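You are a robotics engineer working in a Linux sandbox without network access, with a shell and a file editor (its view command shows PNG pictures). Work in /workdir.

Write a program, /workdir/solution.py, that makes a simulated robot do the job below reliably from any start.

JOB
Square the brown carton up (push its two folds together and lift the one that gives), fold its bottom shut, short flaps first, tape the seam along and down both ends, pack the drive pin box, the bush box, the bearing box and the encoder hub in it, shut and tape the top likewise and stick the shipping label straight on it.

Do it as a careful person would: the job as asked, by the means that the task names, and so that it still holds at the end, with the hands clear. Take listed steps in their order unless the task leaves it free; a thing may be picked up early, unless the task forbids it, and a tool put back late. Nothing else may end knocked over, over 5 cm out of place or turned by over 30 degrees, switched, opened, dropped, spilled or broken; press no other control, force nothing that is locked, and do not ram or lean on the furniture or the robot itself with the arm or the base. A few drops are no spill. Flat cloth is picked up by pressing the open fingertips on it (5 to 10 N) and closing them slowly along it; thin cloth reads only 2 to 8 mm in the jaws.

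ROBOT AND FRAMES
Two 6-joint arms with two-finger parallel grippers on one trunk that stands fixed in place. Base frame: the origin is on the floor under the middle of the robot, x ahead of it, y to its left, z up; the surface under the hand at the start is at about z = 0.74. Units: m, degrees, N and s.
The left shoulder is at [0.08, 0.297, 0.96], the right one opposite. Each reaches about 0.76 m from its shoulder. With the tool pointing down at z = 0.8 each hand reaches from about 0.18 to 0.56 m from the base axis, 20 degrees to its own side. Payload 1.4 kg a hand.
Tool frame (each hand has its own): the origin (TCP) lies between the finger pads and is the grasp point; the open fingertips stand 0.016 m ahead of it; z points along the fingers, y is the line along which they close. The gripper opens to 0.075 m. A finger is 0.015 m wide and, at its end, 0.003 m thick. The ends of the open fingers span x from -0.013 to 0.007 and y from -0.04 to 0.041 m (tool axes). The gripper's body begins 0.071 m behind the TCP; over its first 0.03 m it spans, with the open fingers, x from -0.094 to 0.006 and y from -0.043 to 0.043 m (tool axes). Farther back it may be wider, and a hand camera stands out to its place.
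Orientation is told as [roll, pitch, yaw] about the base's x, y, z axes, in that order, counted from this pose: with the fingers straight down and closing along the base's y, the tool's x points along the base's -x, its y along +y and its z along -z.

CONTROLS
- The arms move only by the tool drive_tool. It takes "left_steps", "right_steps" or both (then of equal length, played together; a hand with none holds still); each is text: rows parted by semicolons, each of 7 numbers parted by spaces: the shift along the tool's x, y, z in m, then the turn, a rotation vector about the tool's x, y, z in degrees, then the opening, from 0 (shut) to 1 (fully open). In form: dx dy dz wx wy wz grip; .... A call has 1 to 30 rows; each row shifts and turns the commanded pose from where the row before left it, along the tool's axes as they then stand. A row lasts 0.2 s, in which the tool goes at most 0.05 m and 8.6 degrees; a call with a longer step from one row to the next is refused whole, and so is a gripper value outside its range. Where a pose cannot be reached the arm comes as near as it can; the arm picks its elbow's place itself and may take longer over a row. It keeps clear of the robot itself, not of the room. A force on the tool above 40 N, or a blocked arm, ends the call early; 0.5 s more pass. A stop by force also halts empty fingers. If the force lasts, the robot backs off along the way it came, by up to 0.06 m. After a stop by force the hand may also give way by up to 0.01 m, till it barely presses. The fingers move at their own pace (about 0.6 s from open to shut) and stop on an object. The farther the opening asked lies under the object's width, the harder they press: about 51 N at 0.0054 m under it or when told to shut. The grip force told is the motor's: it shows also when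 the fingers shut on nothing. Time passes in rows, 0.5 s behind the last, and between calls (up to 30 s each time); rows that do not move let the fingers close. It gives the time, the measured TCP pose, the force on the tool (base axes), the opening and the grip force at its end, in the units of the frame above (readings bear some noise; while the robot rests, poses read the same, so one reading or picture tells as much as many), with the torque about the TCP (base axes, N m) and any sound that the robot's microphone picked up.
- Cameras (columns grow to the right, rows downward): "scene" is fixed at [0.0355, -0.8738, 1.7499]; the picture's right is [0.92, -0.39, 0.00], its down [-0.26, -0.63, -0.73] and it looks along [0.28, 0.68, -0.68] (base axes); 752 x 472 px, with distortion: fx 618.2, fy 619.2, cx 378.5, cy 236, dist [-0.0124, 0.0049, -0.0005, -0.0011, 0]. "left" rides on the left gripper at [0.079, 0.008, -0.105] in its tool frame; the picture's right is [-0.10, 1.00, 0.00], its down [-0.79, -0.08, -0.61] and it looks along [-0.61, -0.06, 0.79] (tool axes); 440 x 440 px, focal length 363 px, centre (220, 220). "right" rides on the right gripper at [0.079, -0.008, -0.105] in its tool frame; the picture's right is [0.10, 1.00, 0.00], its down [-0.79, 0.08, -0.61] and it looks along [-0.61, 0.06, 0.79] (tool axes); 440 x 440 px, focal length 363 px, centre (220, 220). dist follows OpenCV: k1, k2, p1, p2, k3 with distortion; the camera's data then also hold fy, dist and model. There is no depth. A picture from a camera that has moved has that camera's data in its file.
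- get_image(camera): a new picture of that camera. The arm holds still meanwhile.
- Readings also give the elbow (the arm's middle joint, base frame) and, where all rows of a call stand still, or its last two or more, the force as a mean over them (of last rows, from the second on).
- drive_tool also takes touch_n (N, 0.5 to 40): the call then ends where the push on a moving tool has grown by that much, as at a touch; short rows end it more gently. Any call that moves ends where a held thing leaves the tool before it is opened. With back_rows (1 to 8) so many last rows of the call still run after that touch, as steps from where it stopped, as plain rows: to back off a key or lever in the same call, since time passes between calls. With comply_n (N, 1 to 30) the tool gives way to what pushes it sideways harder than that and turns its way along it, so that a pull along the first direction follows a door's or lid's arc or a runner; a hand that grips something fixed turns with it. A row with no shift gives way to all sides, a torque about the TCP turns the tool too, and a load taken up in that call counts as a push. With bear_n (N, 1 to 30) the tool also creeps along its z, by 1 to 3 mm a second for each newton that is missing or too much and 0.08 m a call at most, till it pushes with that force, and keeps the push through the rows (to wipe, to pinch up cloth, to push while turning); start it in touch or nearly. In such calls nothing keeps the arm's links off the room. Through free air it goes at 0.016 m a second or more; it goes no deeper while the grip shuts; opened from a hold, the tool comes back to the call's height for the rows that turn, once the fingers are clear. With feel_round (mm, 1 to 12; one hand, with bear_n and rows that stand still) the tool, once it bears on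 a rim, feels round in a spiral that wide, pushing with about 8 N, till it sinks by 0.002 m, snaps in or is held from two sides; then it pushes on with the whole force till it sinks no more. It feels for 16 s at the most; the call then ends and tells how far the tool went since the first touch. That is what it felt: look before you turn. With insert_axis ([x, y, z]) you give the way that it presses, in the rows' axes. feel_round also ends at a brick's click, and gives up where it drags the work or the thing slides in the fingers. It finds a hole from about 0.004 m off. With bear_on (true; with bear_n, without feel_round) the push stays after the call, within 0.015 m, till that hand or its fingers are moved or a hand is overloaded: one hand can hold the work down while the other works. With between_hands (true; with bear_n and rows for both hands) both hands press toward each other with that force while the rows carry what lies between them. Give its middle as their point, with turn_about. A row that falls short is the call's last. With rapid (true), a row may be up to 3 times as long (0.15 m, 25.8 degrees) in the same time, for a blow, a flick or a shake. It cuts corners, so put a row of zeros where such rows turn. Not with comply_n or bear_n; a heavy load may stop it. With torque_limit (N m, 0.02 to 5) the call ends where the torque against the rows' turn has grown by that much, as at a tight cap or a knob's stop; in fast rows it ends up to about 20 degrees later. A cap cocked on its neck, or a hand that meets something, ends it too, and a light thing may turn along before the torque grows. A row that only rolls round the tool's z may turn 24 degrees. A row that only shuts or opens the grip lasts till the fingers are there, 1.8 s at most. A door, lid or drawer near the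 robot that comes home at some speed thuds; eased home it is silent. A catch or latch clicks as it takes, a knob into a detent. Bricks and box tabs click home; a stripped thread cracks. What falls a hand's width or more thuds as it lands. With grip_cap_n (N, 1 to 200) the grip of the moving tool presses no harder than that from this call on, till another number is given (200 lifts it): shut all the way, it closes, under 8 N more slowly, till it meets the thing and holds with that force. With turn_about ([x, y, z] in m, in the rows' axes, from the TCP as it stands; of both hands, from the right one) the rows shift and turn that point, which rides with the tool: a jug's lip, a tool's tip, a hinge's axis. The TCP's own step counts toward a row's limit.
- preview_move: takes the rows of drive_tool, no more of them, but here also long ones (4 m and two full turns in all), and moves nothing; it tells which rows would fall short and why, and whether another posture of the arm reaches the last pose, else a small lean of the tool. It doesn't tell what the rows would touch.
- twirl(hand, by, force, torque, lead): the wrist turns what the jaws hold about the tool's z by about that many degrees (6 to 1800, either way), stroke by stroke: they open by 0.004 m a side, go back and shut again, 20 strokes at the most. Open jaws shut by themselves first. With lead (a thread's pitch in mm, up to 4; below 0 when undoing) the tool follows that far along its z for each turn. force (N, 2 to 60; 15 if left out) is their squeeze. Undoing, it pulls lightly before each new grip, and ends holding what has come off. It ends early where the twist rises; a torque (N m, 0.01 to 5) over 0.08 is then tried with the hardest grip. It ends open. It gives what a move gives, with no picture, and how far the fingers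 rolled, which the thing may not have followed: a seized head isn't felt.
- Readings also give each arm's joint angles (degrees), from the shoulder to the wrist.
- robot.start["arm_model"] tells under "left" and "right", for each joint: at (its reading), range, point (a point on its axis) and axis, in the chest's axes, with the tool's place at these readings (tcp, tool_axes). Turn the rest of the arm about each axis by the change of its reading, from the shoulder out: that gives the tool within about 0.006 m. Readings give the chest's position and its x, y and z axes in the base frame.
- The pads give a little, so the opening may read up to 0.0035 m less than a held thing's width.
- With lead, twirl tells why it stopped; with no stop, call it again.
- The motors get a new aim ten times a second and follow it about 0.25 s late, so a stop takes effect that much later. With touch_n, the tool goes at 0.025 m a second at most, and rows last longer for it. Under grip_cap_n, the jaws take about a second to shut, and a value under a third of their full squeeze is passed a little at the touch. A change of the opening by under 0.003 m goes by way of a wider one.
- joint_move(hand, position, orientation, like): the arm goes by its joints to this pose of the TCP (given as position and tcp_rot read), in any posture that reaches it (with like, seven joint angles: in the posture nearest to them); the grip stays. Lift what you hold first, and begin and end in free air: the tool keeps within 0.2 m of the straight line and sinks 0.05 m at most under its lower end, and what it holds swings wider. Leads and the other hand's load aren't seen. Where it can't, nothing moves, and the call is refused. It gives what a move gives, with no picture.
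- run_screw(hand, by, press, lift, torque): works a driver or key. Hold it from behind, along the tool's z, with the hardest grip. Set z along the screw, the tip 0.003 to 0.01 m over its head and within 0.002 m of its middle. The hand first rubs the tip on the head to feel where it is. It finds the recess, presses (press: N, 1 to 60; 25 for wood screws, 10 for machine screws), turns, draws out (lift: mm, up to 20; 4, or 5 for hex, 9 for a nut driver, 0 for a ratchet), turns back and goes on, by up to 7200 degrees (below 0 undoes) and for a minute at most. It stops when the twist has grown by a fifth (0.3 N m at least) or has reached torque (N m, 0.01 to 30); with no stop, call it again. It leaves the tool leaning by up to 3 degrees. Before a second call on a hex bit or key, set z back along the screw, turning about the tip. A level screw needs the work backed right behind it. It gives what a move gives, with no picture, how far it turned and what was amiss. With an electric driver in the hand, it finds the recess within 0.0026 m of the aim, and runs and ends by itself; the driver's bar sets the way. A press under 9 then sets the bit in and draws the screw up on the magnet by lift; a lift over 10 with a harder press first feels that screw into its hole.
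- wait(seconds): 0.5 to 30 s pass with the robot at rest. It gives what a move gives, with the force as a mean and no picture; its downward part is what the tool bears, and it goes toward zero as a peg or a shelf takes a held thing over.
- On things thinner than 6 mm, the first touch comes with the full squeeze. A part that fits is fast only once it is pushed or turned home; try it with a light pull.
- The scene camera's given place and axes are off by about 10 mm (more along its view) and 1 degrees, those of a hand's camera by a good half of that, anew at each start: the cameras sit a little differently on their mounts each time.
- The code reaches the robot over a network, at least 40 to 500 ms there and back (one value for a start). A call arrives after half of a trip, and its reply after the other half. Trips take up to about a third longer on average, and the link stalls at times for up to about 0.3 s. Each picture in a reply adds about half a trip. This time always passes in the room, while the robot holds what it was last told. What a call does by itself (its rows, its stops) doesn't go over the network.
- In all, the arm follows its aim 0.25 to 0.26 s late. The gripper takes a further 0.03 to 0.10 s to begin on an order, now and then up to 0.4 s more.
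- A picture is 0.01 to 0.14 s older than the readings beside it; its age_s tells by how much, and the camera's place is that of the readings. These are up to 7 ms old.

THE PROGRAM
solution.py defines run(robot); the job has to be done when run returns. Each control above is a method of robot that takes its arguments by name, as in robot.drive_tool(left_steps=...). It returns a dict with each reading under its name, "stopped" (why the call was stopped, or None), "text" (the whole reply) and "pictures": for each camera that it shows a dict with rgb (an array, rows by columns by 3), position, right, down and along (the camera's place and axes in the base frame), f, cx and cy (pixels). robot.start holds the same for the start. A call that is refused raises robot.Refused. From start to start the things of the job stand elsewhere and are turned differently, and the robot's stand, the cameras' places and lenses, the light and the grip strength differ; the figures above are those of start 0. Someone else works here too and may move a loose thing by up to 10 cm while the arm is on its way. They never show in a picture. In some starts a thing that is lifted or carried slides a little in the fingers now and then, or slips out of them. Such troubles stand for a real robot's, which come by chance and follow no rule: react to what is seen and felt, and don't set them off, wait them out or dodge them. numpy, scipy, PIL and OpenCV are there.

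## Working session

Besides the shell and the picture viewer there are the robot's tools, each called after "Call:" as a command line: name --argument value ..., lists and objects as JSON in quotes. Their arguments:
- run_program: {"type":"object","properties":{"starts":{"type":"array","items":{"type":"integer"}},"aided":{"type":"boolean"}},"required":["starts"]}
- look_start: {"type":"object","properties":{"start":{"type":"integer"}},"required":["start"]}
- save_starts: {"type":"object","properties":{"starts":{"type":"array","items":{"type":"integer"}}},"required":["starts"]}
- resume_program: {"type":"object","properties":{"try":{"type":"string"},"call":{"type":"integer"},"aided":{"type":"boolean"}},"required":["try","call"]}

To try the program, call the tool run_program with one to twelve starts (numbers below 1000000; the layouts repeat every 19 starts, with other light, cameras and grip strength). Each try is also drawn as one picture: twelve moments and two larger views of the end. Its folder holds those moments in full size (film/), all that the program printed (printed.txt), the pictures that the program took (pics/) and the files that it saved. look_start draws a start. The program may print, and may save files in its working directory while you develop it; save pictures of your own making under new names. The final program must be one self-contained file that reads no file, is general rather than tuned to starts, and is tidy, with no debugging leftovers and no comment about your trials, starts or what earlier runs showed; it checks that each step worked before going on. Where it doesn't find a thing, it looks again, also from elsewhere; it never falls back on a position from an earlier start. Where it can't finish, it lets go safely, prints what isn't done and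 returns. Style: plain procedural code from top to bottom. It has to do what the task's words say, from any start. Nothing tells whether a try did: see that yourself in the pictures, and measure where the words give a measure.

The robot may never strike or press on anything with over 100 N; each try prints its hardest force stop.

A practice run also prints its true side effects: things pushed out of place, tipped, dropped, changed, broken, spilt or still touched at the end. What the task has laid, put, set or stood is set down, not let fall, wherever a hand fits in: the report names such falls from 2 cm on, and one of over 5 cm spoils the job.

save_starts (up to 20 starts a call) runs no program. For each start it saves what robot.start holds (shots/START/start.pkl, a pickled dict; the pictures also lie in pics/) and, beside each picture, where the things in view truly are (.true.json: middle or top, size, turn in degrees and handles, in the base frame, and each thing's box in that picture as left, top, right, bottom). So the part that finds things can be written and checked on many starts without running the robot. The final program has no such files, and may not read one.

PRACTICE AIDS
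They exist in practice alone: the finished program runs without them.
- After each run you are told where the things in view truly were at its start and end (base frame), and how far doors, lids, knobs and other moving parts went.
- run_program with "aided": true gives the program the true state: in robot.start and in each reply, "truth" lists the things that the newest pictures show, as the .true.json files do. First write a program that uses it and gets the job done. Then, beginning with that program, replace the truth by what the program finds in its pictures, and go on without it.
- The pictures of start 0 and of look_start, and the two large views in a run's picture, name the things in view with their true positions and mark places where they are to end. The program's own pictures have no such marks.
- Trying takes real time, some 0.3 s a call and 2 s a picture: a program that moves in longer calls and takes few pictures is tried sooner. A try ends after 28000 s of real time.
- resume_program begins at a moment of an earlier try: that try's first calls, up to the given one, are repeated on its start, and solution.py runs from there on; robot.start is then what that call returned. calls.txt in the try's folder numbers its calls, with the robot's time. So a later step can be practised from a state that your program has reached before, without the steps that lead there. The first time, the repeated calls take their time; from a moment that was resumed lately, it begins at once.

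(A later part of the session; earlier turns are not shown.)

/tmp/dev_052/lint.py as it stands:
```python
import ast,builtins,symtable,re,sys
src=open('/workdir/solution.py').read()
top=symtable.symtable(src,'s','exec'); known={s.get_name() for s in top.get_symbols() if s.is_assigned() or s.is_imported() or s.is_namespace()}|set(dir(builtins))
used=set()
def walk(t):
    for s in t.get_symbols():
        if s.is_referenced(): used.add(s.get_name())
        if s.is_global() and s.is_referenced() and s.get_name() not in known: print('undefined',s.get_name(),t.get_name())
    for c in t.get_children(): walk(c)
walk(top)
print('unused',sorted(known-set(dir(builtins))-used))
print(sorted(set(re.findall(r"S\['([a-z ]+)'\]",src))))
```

```bash
cd /workdir; cat B; ls dev; wc -l dev/[a-h]_*.py; grep -n "steady" dev/*.py | head -20
```

```text
#!/bin/bash
cd /workdir; ./mk.sh dev/a_arm.py dev/b_room.py dev/d_see.py dev/e_things.py dev/f_hold.py dev/g_carton.py dev/h_job.py "$@"
a_arm.py
b_room.py
c1.py
c2.pkl
c2.py
c3.py
c4.py
c5.py
c6.py
cal.pkl
cal.py
cal2.py
cal3.pkl
cam.py
clear.py
col.py
d_see.py
dbg.py
dbg2.py
e1.py
e2.py
e3.py
e4.py
e5.py
e6.py
e7.py
e8.py
e9.py
e_things.py
ed.py
f1.py
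f10.py
f11.py
f12.py
f13.py
f2.py
f3.py
f4.py
f5.py
f6.py
f7.py
f8.py
f9.py
f_hold.py
g1.py
g2.py
g_carton.py
gun.py
h_job.py
id.py
id2.py
id3.py
id4.py
id5.py
id6.py
id7.py
k1.py
k10.py
k2.py
k3.py
k4.py
k5.py
k6.py
k7.py
k8.py
k9.py
kin.py
lib0.py
lib1.py
lint.py
off.py
off2.py
p1.py
p2.py
p3.py
p3x.py
plot.py
rect.py
s1.py
scan.py
t.py
t1.py
t2.py
t3.py
truth.py
v3.py
view.py
views.pkl
vz.py
x1.py
x2.py
  340 dev/a_arm.py
  158 dev/b_room.py
  296 dev/d_see.py
  365 dev/e_things.py
  208 dev/f_hold.py
  345 dev/g_carton.py
  391 dev/h_job.py
 2103 total
dev/g_carton.py:256:    def steady(z, force=0):
dev/g_carton.py:266:    go(left=steady(0.03), grips={'left': 0})
dev/g_carton.py:267:    go(left=steady(0.003, 12), step=0.01)
dev/g_carton.py:280:    drive({'left': [steady(0.035)] * 2, 'right': [gun(0.1, 0.05, 86), gun(-0.02, 0.04, 86)]}, step=0.025)
```

```bash
cd /workdir; cat dev/h_job.py
```

```text
# ---------------------------------------------------------------- the plan

def around(centre, *steps):
    """Places round a preferred one, each with its drawback."""
    offsets = np.stack(np.meshgrid(*steps), axis=3).reshape(-1, 3)
    return [(norm(offset * (5, 5, 0.02)), centre + offset) for offset in offsets]


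def all_closing(at):
    for rim in RIM.values():
        fold_short(at, rim)
        fold_long(at, rim, -41)
        hold('right', 'tape gun', TAPING_GRASP)
        run_tape(at, rim)
        bear('right', None)


def all_labelling(at):
    carry_carton(S['work'], UPRIGHT, at, 0)
    lay_label(at)
    dab_label(at, 0.105)


def all_packing(at):
    carry_carton(S['work'], INVERTED, at, 90)
    carry_carton(at, LYING_SHUT, at, 90)
    for name in PARTS:
        drive({'right': packing_poses(name, at)})
    carry_carton(at, UPRIGHT, S['work'], 0)


def all_opening(spot):
    square(S['at']['flat carton'], S['postures'], spot)
    carry_carton(squared_place(spot), LYING, S['work'], 90)


def plan():
    """Chooses where the carton is squared, closed, packed and labelled, and where the gun waits. Notes the room that this takes."""
    fixed, flat, home = S['room']['leaflet'] + S['room']['label'], S['at']['flat carton'], S['at']['tape gun']
    steps, zone = np.arange(-4, 5), []

    def settle(what, options, action, bulk, boxes):
        def rate(at):
            free = min(inland(at) - 0.07, box_gap(bulk(at), boxes)) / 0.012
            return free if free < 0.2 else min(free, ease(fixed, action, at))

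        place = choose(options, rate)
        check(place is not None, 'no room to %s the carton' % what)
        zone.extend([bulk(place), rehearse(action, place)[1]])
        return place

    S['work'] = settle('close', around(vec(0.428, -0.175, 30), 0.007 * steps, 0.015 * steps, (0, -4, 4)), all_closing,
                       lambda at: ground('standing carton', at), fixed + S['room']['tape gun'])
    S['aside'] = settle('pack', around(vec(0.38, -0.28, 12), 0.015 * steps, 0.02 * steps, (0, -8, 8)), all_packing,
                        lambda at: np.vstack([ground('lying carton', at), ground('standing carton', at, S['work'])]), fixed)
    peeling = [(ball[:3], np.eye(3), np.full(3, ball[3] + 0.006)) for ball in rehearse(peel_label, S['at']['label'])[1]]
    S['labelling'] = S['work']
    if box_gap(ground('shut carton', S['work']), peeling) < 0.004 or ease(fixed, all_labelling, S['work']) < 0.2:
        S['labelling'] = settle('label', around(S['work'], 0.015 * steps, 0.02 * steps - 0.08, (0, -10, -20, -30)), all_labelling,
                                lambda at: ground('shut carton', at), fixed + peeling)
    S['postures'] = {h: fold_posture(h, flat) for h in HANDS}
    spots = [(drawback + norm((at - flat) * (2, 2, 0.008)), at)
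             for drawback, at in around(vec(0.38, -0.13, 5), 0.015 * steps, 0.025 * steps, (0, -10, 10, 20))]
    S['spot'] = settle('square', spots, all_opening,
                       lambda at: np.vstack([ground('flat carton', at), ground('lying carton', squared_place(at))]), fixed)
    zone += [ground('flat carton', flat, S['spot']), ground('lying carton', squared_place(S['spot']), S['work'])]
    S['zone'] = np.vstack([balls[balls[:, 2] - balls[:, 3] < TABLE + 0.08] for balls in zone])
    S['gun home'] = home
    S['park'] = parking(home)


def parking(start):
    """A place to which the gun can be slid, where it is out of the way and can be taken up for taping."""
    boxes = obstacles('tape gun', 'flat carton', *PARTS)

    def rate(at):
        free = min(inland(at) - 0.06, box_gap(S['zone'], boxes_of('tape gun', at))) / 0.012
        free = free if free < 0.2 else min(free, ease(boxes, reach_down, 'right', on(at, TAPING_GRASP), 1))
        return free if free < 0.2 else min(free, max([-9] + [ease(boxes, slide_gun, g, start, at) for _, g in sliding_grasps(start, at)[:1]]))

    steps = 0.03 * np.arange(-5, 6)
    place = choose([(drawback / 2 + norm((at - start)[:2]), at) for drawback, at in around(vec(0.35, -0.62, 35), steps, steps, (-10, 0, 10, 25))], rate)
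    check(place is not None, 'no place for the tape gun to wait')
    return place


# ---------------------------------------------------------------- the job

def withdraw(h):
    """Draws a hand back till it is clear: straight up out of the carton, else the way that gains most room."""
    boxes, other, barred = obstacles(), other_arm(h), set()
    for _ in range(6):
        p, R = S['goal'][h]
        middle, C, half = (S['room'].get('carton') or S['room'].get('flat carton') or TRUNK)[0]
        within = (np.abs((p + 0.016 * R[:, 2] - middle) @ C) < half - 0.012)[:2].all()
        directions = [Z] if within else [Z, -R[:, 2], OUT[h] * Y + 0.3 * Z, Z - R[:, 2], Z - X, Z + X]
        ways = [(p + 0.035 * unit(d), R) for d in directions]
        ways = [(clearance(h, ik(h, *w), S['grip'][h], boxes, other), -i, w) for i, w in enumerate(ways)
                if margin(h, *w) > 2 and -i not in barred]
        if not ways:
            return
        room, number, w = max(ways)
        try:
            go(**{h: w}, step=0.015)
        except Failed:
            barred.add(number)
            continue
        if room > 0.012:
            return


def recover(hands):
    """After some trouble: puts back what the hands still hold, and takes them clear."""
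    for h in hands:
        name = S['holding'][h]
        if name not in (None, 'label') and gap(h) < 0.012:
            S['fallen'].add(name)
            S['at'][name] = vec(*point(h, S['load'][h][1])[:2], S['at'][name][2])
            bear(h, None)
        if S['holding'][h] is None and S['grip'][h] < 0.7 and gap(h) > 0.012:
            grip(h, 1)
    for h in hands:
        withdraw(h)
    for h in hands:
        if S['holding'][h] not in (None, 'label'):
            put_down(h, S['at'][S['holding'][h]])
    rest(*hands)


def trace():
    """Looks for what has slipped out of the fingers."""
    for name in sorted(S['fallen'] - S['packed'] - set(S['room'])):
        if name in PARTS and S.get('tipped') == UPRIGHT and lies_inside(name):
            S['packed'].add(name)
        else:
            find(name)


def regain():
    """After some trouble the carton may stand elsewhere, and its flaps may have sprung up."""
    if 'carton' in S['room']:
        at = S['at']['carton'].copy()
        at[upper_flaps()] = 0
        S['room']['carton'] = boxes_of('carton', at)
    recover(HANDS)
    if 'carton' in S['room']:
        find_carton()
    trace()


def regain_gun():
    """The left hand goes on holding the flaps meanwhile."""
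    recover(['right'])
    trace()


def attempt(step, *arguments, mend=regain, tries=3):
    for count in range(tries):
        try:
            if count:
                mend()
            return step(*arguments)
        except (Failed, S['robot'].Refused) as trouble:
            print('%s: %s' % (step.__name__.replace('_', ' '), trouble))
    raise Failed('%s has failed %d times' % (step.__name__.replace('_', ' '), tries))


def in_the_way(name, at):
    return box_gap(S['zone'], boxes_of(name, at)) < 0.015


def clear_away(name):
    if in_the_way(name, S['at'][name]):
        here = S['at'][name]
        places = [(2 * norm((vec(x, y) - here[:2])) + abs(yaw) / 900, vec(x, y, here[2] + yaw)) for x in np.arange(0.2, 0.56, 0.03)
                  for y in np.arange(0, 0.46, 0.03) for yaw in range(-150, 181, 30)]
        move_part('left', name, places, lambda at: (box_gap(S['zone'], boxes_of(name, at)) - 0.02) / 0.012)


def make_room():
    plan()
    rest('right')
    for name in sorted(PARTS, key=lambda name: -S['at'][name][1]):
        attempt(clear_away, name, tries=5)
    rest('left')
    attempt(shift_gun, S['park'])


def square_up():
    find_carton('flat carton')
    flat = S['at']['flat carton']
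    square(flat, {h: fold_posture(h, flat) for h in HANDS}, S['spot'])
    forget('flat carton')
    S.update(tipped=LYING, leaning=15)
    note('carton', [*squared_place(S['spot']), 75] + [0] * 8)
    try:
        find_carton()
        check(S['at']['carton'][3] > 50, 'the carton does not stay square')
    except Failed:
        forget('carton')
        note('flat carton', S['spot'])
        raise


def stands(place, tipped):
    return S['tipped'] == tipped and (np.abs(S['at']['carton'][:3] - S[place]) < (0.014, 0.02, 6)).all()


def move_carton(place, tipped):
    for _ in range(3):
        if stands(place, tipped):
            return
        before = S['tipped']
        S['tippings'] = [tipped, before][:1 + (tipped != before)]
        carry_carton(S['at']['carton'], before, S[place], tipped - before)
        S['tipped'] = tipped
        note('carton', [*S[place], *S['at']['carton'][3:]])
        find_carton()
    check(stands(place, tipped), 'the carton does not stay where it is put')


def flaps_now(angles):
    at = S['at']['carton'].copy()
    at[upper_flaps()] = angles
    note('carton', at)


def fold_short_flaps():
    move_carton('work', S['tipped'])
    fold_short(S['at']['carton'], RIM[S['tipped']])
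    flaps_now((100, 100, 0, 0))
    find_carton()
    check(S['at']['carton'][upper_flaps()][:2].min() > 60, 'a short flap does not stay down')


def fetch_gun():
    if best_grasp('right', 'tape gun', S['at']['tape gun'], [(0, TAPING_GRASP)]) is None:
        shift_gun(S['park'])
    take_hold('right', 'tape gun', lambda at: [(0, TAPING_GRASP)])
    lift('right', 0.06)
    travel(right=gun_ready(S['at']['carton'], RIM[S['tipped']]))
    check(gap('right') > 0.012, 'the tape gun slipped out of the fingers')


def see_carton_from_the_right():
    o, C = placed(S['at']['carton'], RIM[S['tipped']] - TABLE - 0.05)
    views = [look_at('right', o, 0.42, side) for side in (vec(-0.4, -1, 1), vec(-1, -0.6, 1))]
    check(locate('carton', views), 'the carton is not where it was')


def is_taped():
    """Whether tape is to be seen all along the seam and down both ends. It is much less blue than the card beside it."""
    views = find_carton() + [carton_view('carton', 'right', -80)]
    o, C = placed(S['at']['carton'], RIM[S['tipped']] + 0.004 - TABLE)
    stretches = [(Z, [(0, s, 0) for s in np.linspace(-0.108, 0.108, 28)])]
    stretches += [(end * Y, [(0, end * 0.124, -z) for z in np.linspace(0.016, 0.04, 10)]) for end in (1, -1)]
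    for normal, spots in stretches:
        points = o + (np.array(spots)[:, None] + np.outer((-0.006, 0.006, -0.05, 0.05), X)) @ C.T
        shown = []
        for view in views:
            if unit(camera(view)[0] - points[0, 0]) @ C @ normal > 0.25:
                yellow = sample(chroma(view)[1], project(view, points))
                shown.append(yellow[:, :2].min(axis=1) > np.median(yellow[:, 2:]) + 0.12)
        if shown and np.any(shown, axis=0).mean() < 0.88:
            return False
    return True


def shut_and_tape():
    tipped = S['tipped']
    rim, runs = RIM[tipped], S['strips'].get(tipped, 0)
    if runs and S['at']['carton'][upper_flaps()].min() > 80 and (runs > 1 or is_taped()):
        return
    move_carton('work', tipped)
    at = S['at']['carton']
    if at[upper_flaps()][2:].min() > 40:
        hold_shut(at, rim)
    else:
        fold_long(at, rim, next((pitch for pitch in (-53, -50, -47, -44) if rehearse(fold_long, at, rim, pitch)[0] > 0.4), -41))
    flaps_now((100, 100, 90, 90))
    see_carton_from_the_right()
    attempt(fetch_gun, mend=regain_gun, tries=4)
    run_tape(S['at']['carton'], rim, -0.004 if runs else 0.004)
    S['strips'][tipped], S['leaning'] = runs + 1, 0.5
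    put_down('right', S['park'])
    if not is_taped():
        check(runs and S['at']['carton'][upper_flaps()].min() > 80, 'the tape does not cover the seam and both ends')
        print('The flaps stay shut after two strips, but the tape is not to be made out everywhere.')


def lies_inside(name):
    at = S['at']['carton']
    rest('left')
    travel(right=packing_poses(name, at)[0], opening=1)
    view = look('right')
    inside = cover(view, [block(*placed(at, 0.03), (0.08, 0.115, 0.03))]) > 0
    return cv2.morphologyEx((mask(view, PARTS[name][0]) & inside).astype(np.uint8), cv2.MORPH_OPEN, np.ones((5, 5))).sum() > 450


def pack(name):
    def upright(at):
        return part_grasps(name, upright=True)

    if name in S['packed']:
        return
    if best_grasp('right', name, S['at'][name], upright(None)) is None and S['at'][name][1] > -0.3 or S['at'][name][1] > 0.06:
        rest('right')
        steps = 0.025 * np.arange(-4, 7)
        move_part('left', name, around(vec(0.27, -0.05, 0), steps, steps, range(-150, 181, 30)),
                  lambda at: max(ease(obstacles(name), reach_down, 'right', on(at, g), 1) for _, g in upright(at)))
    rest('left')
    take_hold('right', name, upright)
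    lift('right', 0.06)
    above, inside = packing_poses(name, S['at']['carton'])
    travel(right=above)
    still_there(hands=['right'])
    let_go('right', inside)
    S['packed'].add(name)
    go(right=above)
    if not lies_inside(name):
        print('The %s was set down in the carton, but is not to be made out there.' % name)


def label_lies_straight():
    """Measures the label on the carton's top."""
    views = find_carton()
    o, C = placed(S['at']['carton'], RIM[UPRIGHT] + 0.004 - TABLE)
    cells = np.stack(np.meshgrid(np.arange(-0.12, 0.12, 0.002), np.arange(-0.09, 0.09, 0.002)), axis=2)
    points = o + cells @ np.array([C[:, 1], C[:, 0]])
    paper = np.any([sample(mask(v, 'grey').astype(np.uint8), project(v, points), cv2.INTER_NEAREST) for v in views], axis=0)
    paper = cv2.morphologyEx(paper.astype(np.uint8), cv2.MORPH_OPEN, np.ones((2, 2)))
    patches = cv2.findContours(paper, cv2.RETR_EXTERNAL, cv2.CHAIN_APPROX_NONE)[0]
    if not patches:
        return False
    _, sides, angle = cv2.minAreaRect(max(patches, key=cv2.contourArea))
    return abs(wrap(angle, 90)) < 8 and (np.abs(0.002 * np.sort(sides) - (0.077, 0.114)) < 0.018).all()


def take_label():
    find('label')
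    rest('right')
    peel_label(S['at']['label'])
    view = look('left')
    feeder = (cover(view, shape_of('label', S['at']['label'])['white']) > 0) & ~mask(view, 'hand')
    if (mask(view, 'white') & feeder).sum() > 0.4 * feeder.sum():
        bear('left', None)
        raise Failed('the label has stayed on the feeder')
    S['label'] = 'in the hand'


def stick_label():
    if S['label'] == 'on the feeder':
        move_carton('labelling', UPRIGHT)
        take_label()
    if S['label'] == 'in the hand':
        see_carton_from_the_right()
        lay_label(S['at']['carton'])
        S['label'] = 'on the carton'
    rest('left')
    dab_label(S['at']['carton'], 0.03, 0.05, 0.07, 0.088, 0.105)
    go(right=dab(S['at']['carton'], 0.105, 0.07))
    check(label_lies_straight(), 'the label is not seen lying straight on the carton')


def gun_back():
    trace()
    shift_gun(S['gun home'])


JOB = [('find the things', survey), ('make room', make_room), ('square the carton up', square_up),
       ('turn its bottom up', move_carton, 'work', INVERTED), ('fold the short bottom flaps', fold_short_flaps),
       ('shut and tape the bottom', shut_and_tape), ('lay the carton on its side', move_carton, 'aside', LYING_SHUT),
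       ('stand it upright', move_carton, 'aside', UPRIGHT), *(('pack the ' + name, pack, name) for name in PARTS),
       ('bring the carton back', move_carton, 'work', UPRIGHT), ('fold the short top flaps', fold_short_flaps),
       ('shut and tape the top', shut_and_tape), ('stick the label on', stick_label), ('put the tape gun back', gun_back)]


def run(robot):
    begin(robot)
    for done, (_, step, *arguments) in enumerate(JOB):
        try:
            attempt(step, *arguments, tries=4)
        except (Failed, robot.Refused):
            print('Not done: ' + '; '.join(entry[0] for entry in JOB[done:]))
            break
    try:
        recover(HANDS)
    except (Failed, robot.Refused) as trouble:
        print('The hands stay where they are:', trouble)
```

```bash
cd /workdir; cat dev/f_hold.py; sed -n 235,300p dev/g_carton.py; cat /tmp/q8.py; python3 dev/lint.py
```

```text
# ---------------------------------------------------------------- picking up and putting down
# A grasp is the tool's pose as seen from the place of the thing that it holds.

ROLLER = vec(0.143, -0.048, 0.029)


def width_of(name):
    if name == 'encoder hub' and not S['toppled'].get(name):
        return 0.025
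    return 0.021 if name == 'tape gun' else size_of(name)[1]


def part_grasp(name, yaw=0, pitch=0, roll=0, along=0.0):
    R = rpy(roll, pitch, yaw)
    height = 0.028 if name == 'encoder hub' else max(0.021, size_of(name)[2] - 0.002)
    return vec(along, 0, height) + 0.004 * R[:, 0], R


def part_grasps(name, upright=False):
    """All grasps of a part, each with its drawback."""
    length, width, _ = size_of(name)
    yaws = range(0, 360, 20 if name == 'encoder hub' else 90 if length == width else 180)
    ways = [(pitch, roll, along) for pitch in (0, -15, 15, -30, 30, -45) for roll in (0, -14, 14)
            for along in (0, -0.022, 0.022)[:3 if length > 0.06 else 1]]
    return [(np.abs(way) @ (0.01, 0.03, 12), part_grasp(name, yaw, *way)) for yaw in yaws for way in ways[:1 if upright else None]]


def gun_grasp(pitch, yaw):
    """The fingers take the handle just behind the roll, and lean toward the nose."""
    return vec(-0.053 if yaw else -0.058, -0.017, 0.023), rpy(0, -pitch, 0) @ rz(yaw)


TAPING_GRASP = gun_grasp(20, 180)


def ground(name, start, end=None):
    """The room that a thing takes in a place, or on its way to another."""
    way = [start] if end is None else [start + t * (end - start) for t in (0, 0.5, 1)]
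    return stuffing([box for at in way for box in boxes_of(name, at)])


def hold(h, name, grasp):
    p, R = grasp
    weight, middle = (3.9, vec(0.022, 0.002, 0.029)) if name == 'tape gun' else (1.5, 0.013 * Z)
    bear(h, name, weight, R.T @ (middle - p), moved(stuffing(boxes_of(name, vec(0, 0, 0))), -R.T @ (p + TABLE * Z), R.T))
    S['grasp'][h] = grasp


def reach_down(h, w, opening):
    go(**{h: shifted(w, 0.09 * Z)})
    go(**{h: shifted(w, 0.035 * Z)}, grips={h: opening})
    go(**{h: w}, step=0.01)


def hover(h, name, w):
    """The pose above a grasp from which the hand's camera sees all of the thing."""
    if name == 'tape gun':
        poses = [shifted(w, z * Z) for z in (0.15, 0.09, 0.06, 0.04)]
    else:
        poses = [shifted(w, z * up) for z in (0.09, 0.06, 0.04) for up in (-w[1][:, 2], Z)]
    boxes, other = obstacles(name), other_arm(h)
    return next((p for p in poses if margin(h, *p) > 3 and clearance(h, ik(h, *p), 1, boxes, other) > 0.004), poses[-1])


def best_grasp(h, name, at, grasps):
    """The grasp and the opening with which a hand gets best at a thing in this place, or None."""
    boxes = obstacles(name)
    options = [(drawback + narrow, (grasp, opening)) for drawback, grasp in grasps
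               for narrow, opening in ((0, 1), (0.25, (width_of(name) + 0.012) / 0.075), (0.6, (width_of(name) + 0.008) / 0.075))]
    return choose(options, lambda o: ease(boxes, reach_down, h, on(at, o[0]), o[1]))


def shove(h, name, grasps_at):
    """Pushes a thing that cannot be gripped where it lies to where it can."""
    at, others = S['at'][name], obstacles(name)
    middle, axes, half = S['room'][name][1 if name == 'tape gun' else 0]

    def way(d, distance, roll, pitch, spin):
        opening = 0 if spin % 180 else 0.8 if name == 'tape gun' else 0.3
        R = rz(np.degrees(np.arctan2(d[1], d[0]))) @ rpy(roll, pitch, spin)
        rim = vec(*middle[:2], TABLE + 0.01 + 0.04 * opening * abs(sin(roll))) - np.abs(d @ axes) @ half * d
        rim = rim - (2 * half[2] - 0.01) * np.tan(np.radians(max(0, pitch))) * d
        start, end = ((rim + s * d - 0.016 * R[:, 2], R) for s in (-0.018, distance))
        back = shifted(end, -0.012 * d)
        return [shifted(start, -0.07 * R[:, 2]), start, end, back, shifted(back, -0.07 * R[:, 2])], opening, at + distance * d

    def free(end):
        return min(inland(end) - 0.04, box_gap(ground(name, 0.6 * at + 0.4 * end, end), others) - 0.002) > 0

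    def in_reach(end):
        return best_grasp(h, name, end, grasps_at(end)) is not None

    def nearer(end):
        return name == 'tape gun' and norm((end - S['park'])[:2]) < norm((at - S['park'])[:2]) - 0.6 * norm(end - at)

    def rate(option):
        poses, opening, _ = option
        return min(ease(obstacles(), drive, {h: poses[:2]}, {h: opening}), ease(others, drive, {h: poses[2:]}, {h: opening}))

    leans = [(roll, pitch, spin) for roll in (0, -20, 20) for pitch in (-15, 0, -30, -45, 15, 30, 42) for spin in (0, 90, 180, 270)]
    chosen = None
    for suits, distance in ((in_reach, 0.045), (in_reach, 0.09), (in_reach, 0.14), (nearer, 0.12), (nearer, 0.06)):
        directions = [rz(at[2] + a) @ X for a in range(0, 360, 30) if chosen is None]
        directions = [d for d in directions if free(at + distance * d) and suits(at + distance * d)]
        chosen = chosen or choose([((abs(lean[0]) + abs(lean[1]) + lean[2] % 180 / 4) / 100, way(d, distance, *lean))
                                   for d in directions for lean in leans], rate)
    check(chosen is not None, 'the %s hand cannot get at the %s' % (h, name))
    poses, opening, end = chosen
    travel(**{h: poses[0]}, opening=opening)
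    drive({h: poses[1:]}, step=0.012)
    note(name, end)
    find(name, h)


def take_hold(h, name, grasps_at):
    """Looks at a thing once more from just above it, and grips it."""
    def unmoved():
        return (np.abs(S['at'][name] - before) < (0.008, 0.008, 8)).all()

    seen_from_aside = False
    for _ in range(7):
        before = S['at'][name]
        way = best_grasp(h, name, before, grasps_at(before))
        if way is None:
            shove(h, name, grasps_at)
            continue
        travel(**{h: hover(h, name, on(before, way[0]))}, opening=1)
        if not (locate(name, [look(h)]) or seen_from_aside):
            find(name, h)
            seen_from_aside = unmoved()
        elif unmoved():
            reach_down(h, on(S['at'][name], way[0]), way[1])
            grip(h, 0)
            check(abs(gap(h) - width_of(name)) < 0.006 or name in S['fallen'] & set(PARTS) and gap(h) > 0.012, 'the fingers missed the ' + name)
            hold(h, name, way[0])
            return forget(name)
    raise Failed('the %s is not to be made out from above' % name)


def lift(h, height):
    w = S['goal'][h]
    go(**{h: shifted(w, 0.03 * Z)}, step=0.015)
    go(**{h: shifted(w, height * Z)})
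    check(gap(h) > 0.012, 'the %s slipped out of the fingers' % S['holding'][h])


def let_go(h, w):
    """Lowers what a hand holds till it stands, opens a little and draws back."""
    name = S['holding'][h]
    go(**{h: shifted(w, 0.015 * Z)}, step=0.03)
    go(**{h: shifted(w, 0.003 * Z)}, step=0.005)
    check(gap(h) > 0.012, 'the %s slipped out of the fingers' % name)
    bear(h, None)
    go(**{h: w})
    grip(h, min(1, (gap(h) + 0.012) / 0.075))
    go(**{h: shifted(w, 0.04 * Z)}, step=0.015)


def set_down(h, at):
    name, w = S['holding'][h], on(at, S['grasp'][h])
    let_go(h, w)
    note(name, at)
    go(**{h: hover(h, name, w)}, grips={h: 1})
    if not locate(name, [look(h)]):
        find(name, h)


def put_down(h, at):
    travel(**{h: shifted(on(at, S['grasp'][h]), 0.06 * Z)})
    set_down(h, at)


def move_part(h, name, places, suits):
    """Carries a part to the best of these (drawback, place) pairs that lies free and suits."""
    def rate(at):
        free = min(inland(at) - 0.03, box_gap(stuffing(boxes_of(name, at)), obstacles(name)) - 0.025) / 0.012
        free = free if free < 0.2 else min(free, ease(obstacles(name), reach_down, h, on(at, S['grasp'][h]), 1))
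        return free if free < 0.2 else min(free, suits(at))

    take_hold(h, name, lambda at: part_grasps(name))
    place = choose(places, rate)
    check(place is not None, 'no free place for the ' + name)
    lift(h, 0.06)
    put_down(h, place)


def slide_gun(grasp, start, end):
    """The gun is too long to be carried by this grasp: it stays on the table."""
    hold('right', 'tape gun', grasp)
    way = [start + t * vec(*(end - start)[:2], wrap(end[2] - start[2])) for t in np.linspace(0, 1, 6)]
    drive({'right': [on(at, grasp, 0.002) for at in way]}, step=0.012, swing=4)


def sliding_grasps(start, end):
    grasps = [(abs(pitch - 10) / 100, gun_grasp(pitch, yaw)) for pitch in (10, 25, 40) for yaw in (0, 180)]
    return [(drawback, g) for drawback, g in grasps if rehearse(slide_gun, g, start, end)[0] > 0.4]


def shift_gun(end):
    for _ in range(3):
        if norm((S['at']['tape gun'] - end)[:2]) < 0.012 and abs(wrap(S['at']['tape gun'][2] - end[2])) < 4:
            return
        take_hold('right', 'tape gun', lambda at: sliding_grasps(at, end))
        slide_gun(S['grasp']['right'], S['at']['tape gun'], end)
        set_down('right', end)
    raise Failed('the tape gun does not stay where it is put')


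def gun_ready(at, rim):
    return gun_pose(at, rim, -0.2, TABLE + 0.085 - rim, 86)


def run_tape(at, rim, aside=0.004):
    """Rolls the tape up the right wall, along the seam and down the left wall, and tears it off."""
    o, C = placed(at, rim - TABLE)
    n, d = C[:, 0], C[:, 1]
    low = gun_ready(at, rim)

    def gun(*where):
        return gun_pose(at, rim, *where, aside=aside)

    def roll(step, *points):
        drive({'right': [gun(*p) for p in points]}, step=step, swing=3)

    def roller():
        return (point('right', low[3]) - o) @ C if S['rehearsal'] is None else vec(0, 0.14, 0)

    def steady(z, force=0):
        R = C @ frame(rz(-121) @ vec(cos(29), 0, -sin(29)), x=-Z) @ rz(-55)
        return tip(o + 0.065 * n + 0.085 * d + z * Z, R, vec(0.003, 0, 0.016), -force * Z)

    drive({'right': [low, gun(-0.18, -0.05, 86), gun(-0.155, -0.06, 86)]}, step=0.02)
    roll(0.006, (-0.136, -0.06, 86, 6))
    roll(0.008, (-0.136, -0.012, 86, 6), (-0.136, 0, 86, 4))
    roll(0.005, (-0.133, 0.01, 86, 2), (-0.122, 0.015, 86, 0.5, 1), (-0.116, 0.014, 85, 0, 5), (-0.105, 0.014, 84, 0, 7))
    roll(0.01, (-0.04, 0.014, 78, 0, 8))
    go(left=shifted(S['goal']['left'], 0.025 * Z), step=0.015)
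    go(left=steady(0.03), grips={'left': 0})
    go(left=steady(0.003, 12), step=0.01)
    roll(0.01, *((s, 0.014, np.interp(s, (-0.04, 0.1), (78, 42)), 0, 7) for s in np.linspace(-0.02, 0.1, 7)))
    roll(0.008, (0.116, 0.014, 41, 0, 4), (0.124, 0.013, 40, 0, 2))
    for s in np.arange(0.132, 0.154, 0.004):
        roll(0.004, (s, 0.009, 40, 0, 0.8))
        if roller()[2] < 0.006:
            break
    roll(0.005, (s + 0.006, -0.002, 39), (s + 0.006, -0.014, 38))
    roll(0.006, (s + 0.004, -0.016, 38, -2))
    s = np.clip(roller()[1], 0.125, 0.16)
    roll(0.006, (s, -0.016, 38, -5), (s, -0.06, 38, -5))
    roll(0.01, (s + 0.005, -0.06, 40), (s + 0.03, -0.05, 55))
    roll(0.015, (s + 0.055, 0.045, 75))
    drive({'left': [steady(0.035)] * 2, 'right': [gun(0.1, 0.05, 86), gun(-0.02, 0.04, 86)]}, step=0.025)
    drive({'right': [gun(-0.19, 0.035, 86), low]}, step=0.025)


def packing_poses(name, at):
    """The right tool above the open carton, and where it sets a part down."""
    u, below, roll = PACKING[name]
    z = size_of(below)[2] if below else 0
    o, C = placed(at, 0.006 + z)
    p, R = on(vec(*(o + u * C[:, 0])[:2], at[2] - 90), part_grasp(name), 0.006 + z)
    heel, T = o + (u - 0.021) * C[:, 0], turn(-roll * C[:, 1])
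    p, R = heel + T @ (p - heel), T @ R
    return (vec(p[0], p[1], TABLE + 0.232), R), (p, R)


def label_tool(P, yaw, dip=28):
    C = rz(yaw)
    return tip(P, frame(C @ ry(dip) @ X, x=C[:, 1]), vec(-0.002, 0, 0.016))


def peel_label(at):
exec(open('/workdir/dev/off2.py').read())
lay(1); d=pickle.load(open('/workdir/runs/052_start20/ck_05.pkl','rb')); S.update(d['S']); S['zone']=d['zone']
at=vec(0.418,-0.18,31.5)
if sys.argv[1]=='a':
  hold('right','tape gun',TAPING_GRASP); R_={}
  for rim in RIM.values():
    ps=[gun_pose(at,rim,*p) for p in ((-0.04,.014,78),(0.04,.014,57),(.1,.014,42),(.124,.013,40),(.14,.009,40),(.15,-.014,38),(.14,-.06,38),(.17,-.05,55),(.195,.045,75),(.1,.05,86))]
    B=[body('right',ik('right',*p[:2]),0.28) for p in ps]; R_[rim]=(np.vstack([np.vstack([b[0][:79],b[1]]) for b in B]),np.vstack([b[0][79:] for b in B]))
  out=[]
  for az in (-135,-128,-121,-114,-107,-100):
   for dip in (22,29,36):
    for spin in (-75,-55,-35):
     for u,v in ((.065,.085),(.07,.1)):
      g=[]
      for rim in RIM.values():
        o,C=placed(at,rim-TABLE)
        for z in (0.003,0.035):
          w=tip(o+C@vec(u,v,z),C@frame(rz(az)@vec(cos(dip),0,-sin(dip)),x=-Z)@rz(spin),vec(.003,0,.016)); q=ik('left',*w[:2])
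          if q is None: g.append((-1,-1,-1,-1,-1)); continue
          A=np.vstack(body('left',q,0)); g.append((ball_gap(A,R_[rim][0]),ball_gap(A,R_[rim][1]),margin('left',*w[:2])/400,box_gap(A[A[:,2]>0][14:][np.r_[0:0,42:79]],[(o-0.05*Z,C,vec(.088,.124,.054))]),np.r_[cdist(A[:,:3],R_[rim][0][:,:3]).min(1)-A[:,3]].argmin()))
      g=np.min(g,axis=0); out.append((round(min(g[0]-.01,g[1]+.005,g[2]),3),az,dip,spin,u,g.round(3)))
  [print(o) for o in sorted(out,key=lambda o:-o[0])[:6]]; print([o for o in out if o[1:5]==(-121,29,-55,.065)])
else:
  S['tipped']=INVERTED; note('carton',[*at,88,100,100,90,90,0,0,0,0]); bear('right',None); S['goal']['right']=HOME['right']
  def find(n,h): pass
  def travel(**k): pass
  _d=drive
  def drive(p,*a,**k):
    if S['rehearsal'] is not None: return _d(p,*a,**k)
    print('    tool',p['right'][0][1][:,2],p['right'][0][1][:,0])
  for g in ((0.586,-0.488,120),(0.55,-0.557,93),(0.64,-0.57,103)):
    note('tape gun',g); G=lambda a: sliding_grasps(a,S['park'])
    for i in range(3):
      t=time.time(); a=S['at']['tape gun']
      if best_grasp('right','tape gun',a,G(a)): print('  grasp ok',a); break
      try: shove('right','tape gun',G); print(a,'->',S['at']['tape gun'],'%.0fs'%(time.time()-t),flush=True)
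      except Failed as e: print(a,e,'%.0fs'%(time.time()-t),flush=True); break
unused ['scene']
['aside', 'at', 'done', 'fallen', 'flat carton', 'goal', 'grasp', 'grip', 'gun home', 'held', 'holding', 'label', 'labelling', 'leaning', 'load', 'packed', 'park', 'postures', 'rehearsal', 'reply', 'robot', 'room', 'sent', 'since', 'skip', 'spot', 'table', 'table top', 'tipped', 'tippings', 'toppled', 'work', 'zone']
```

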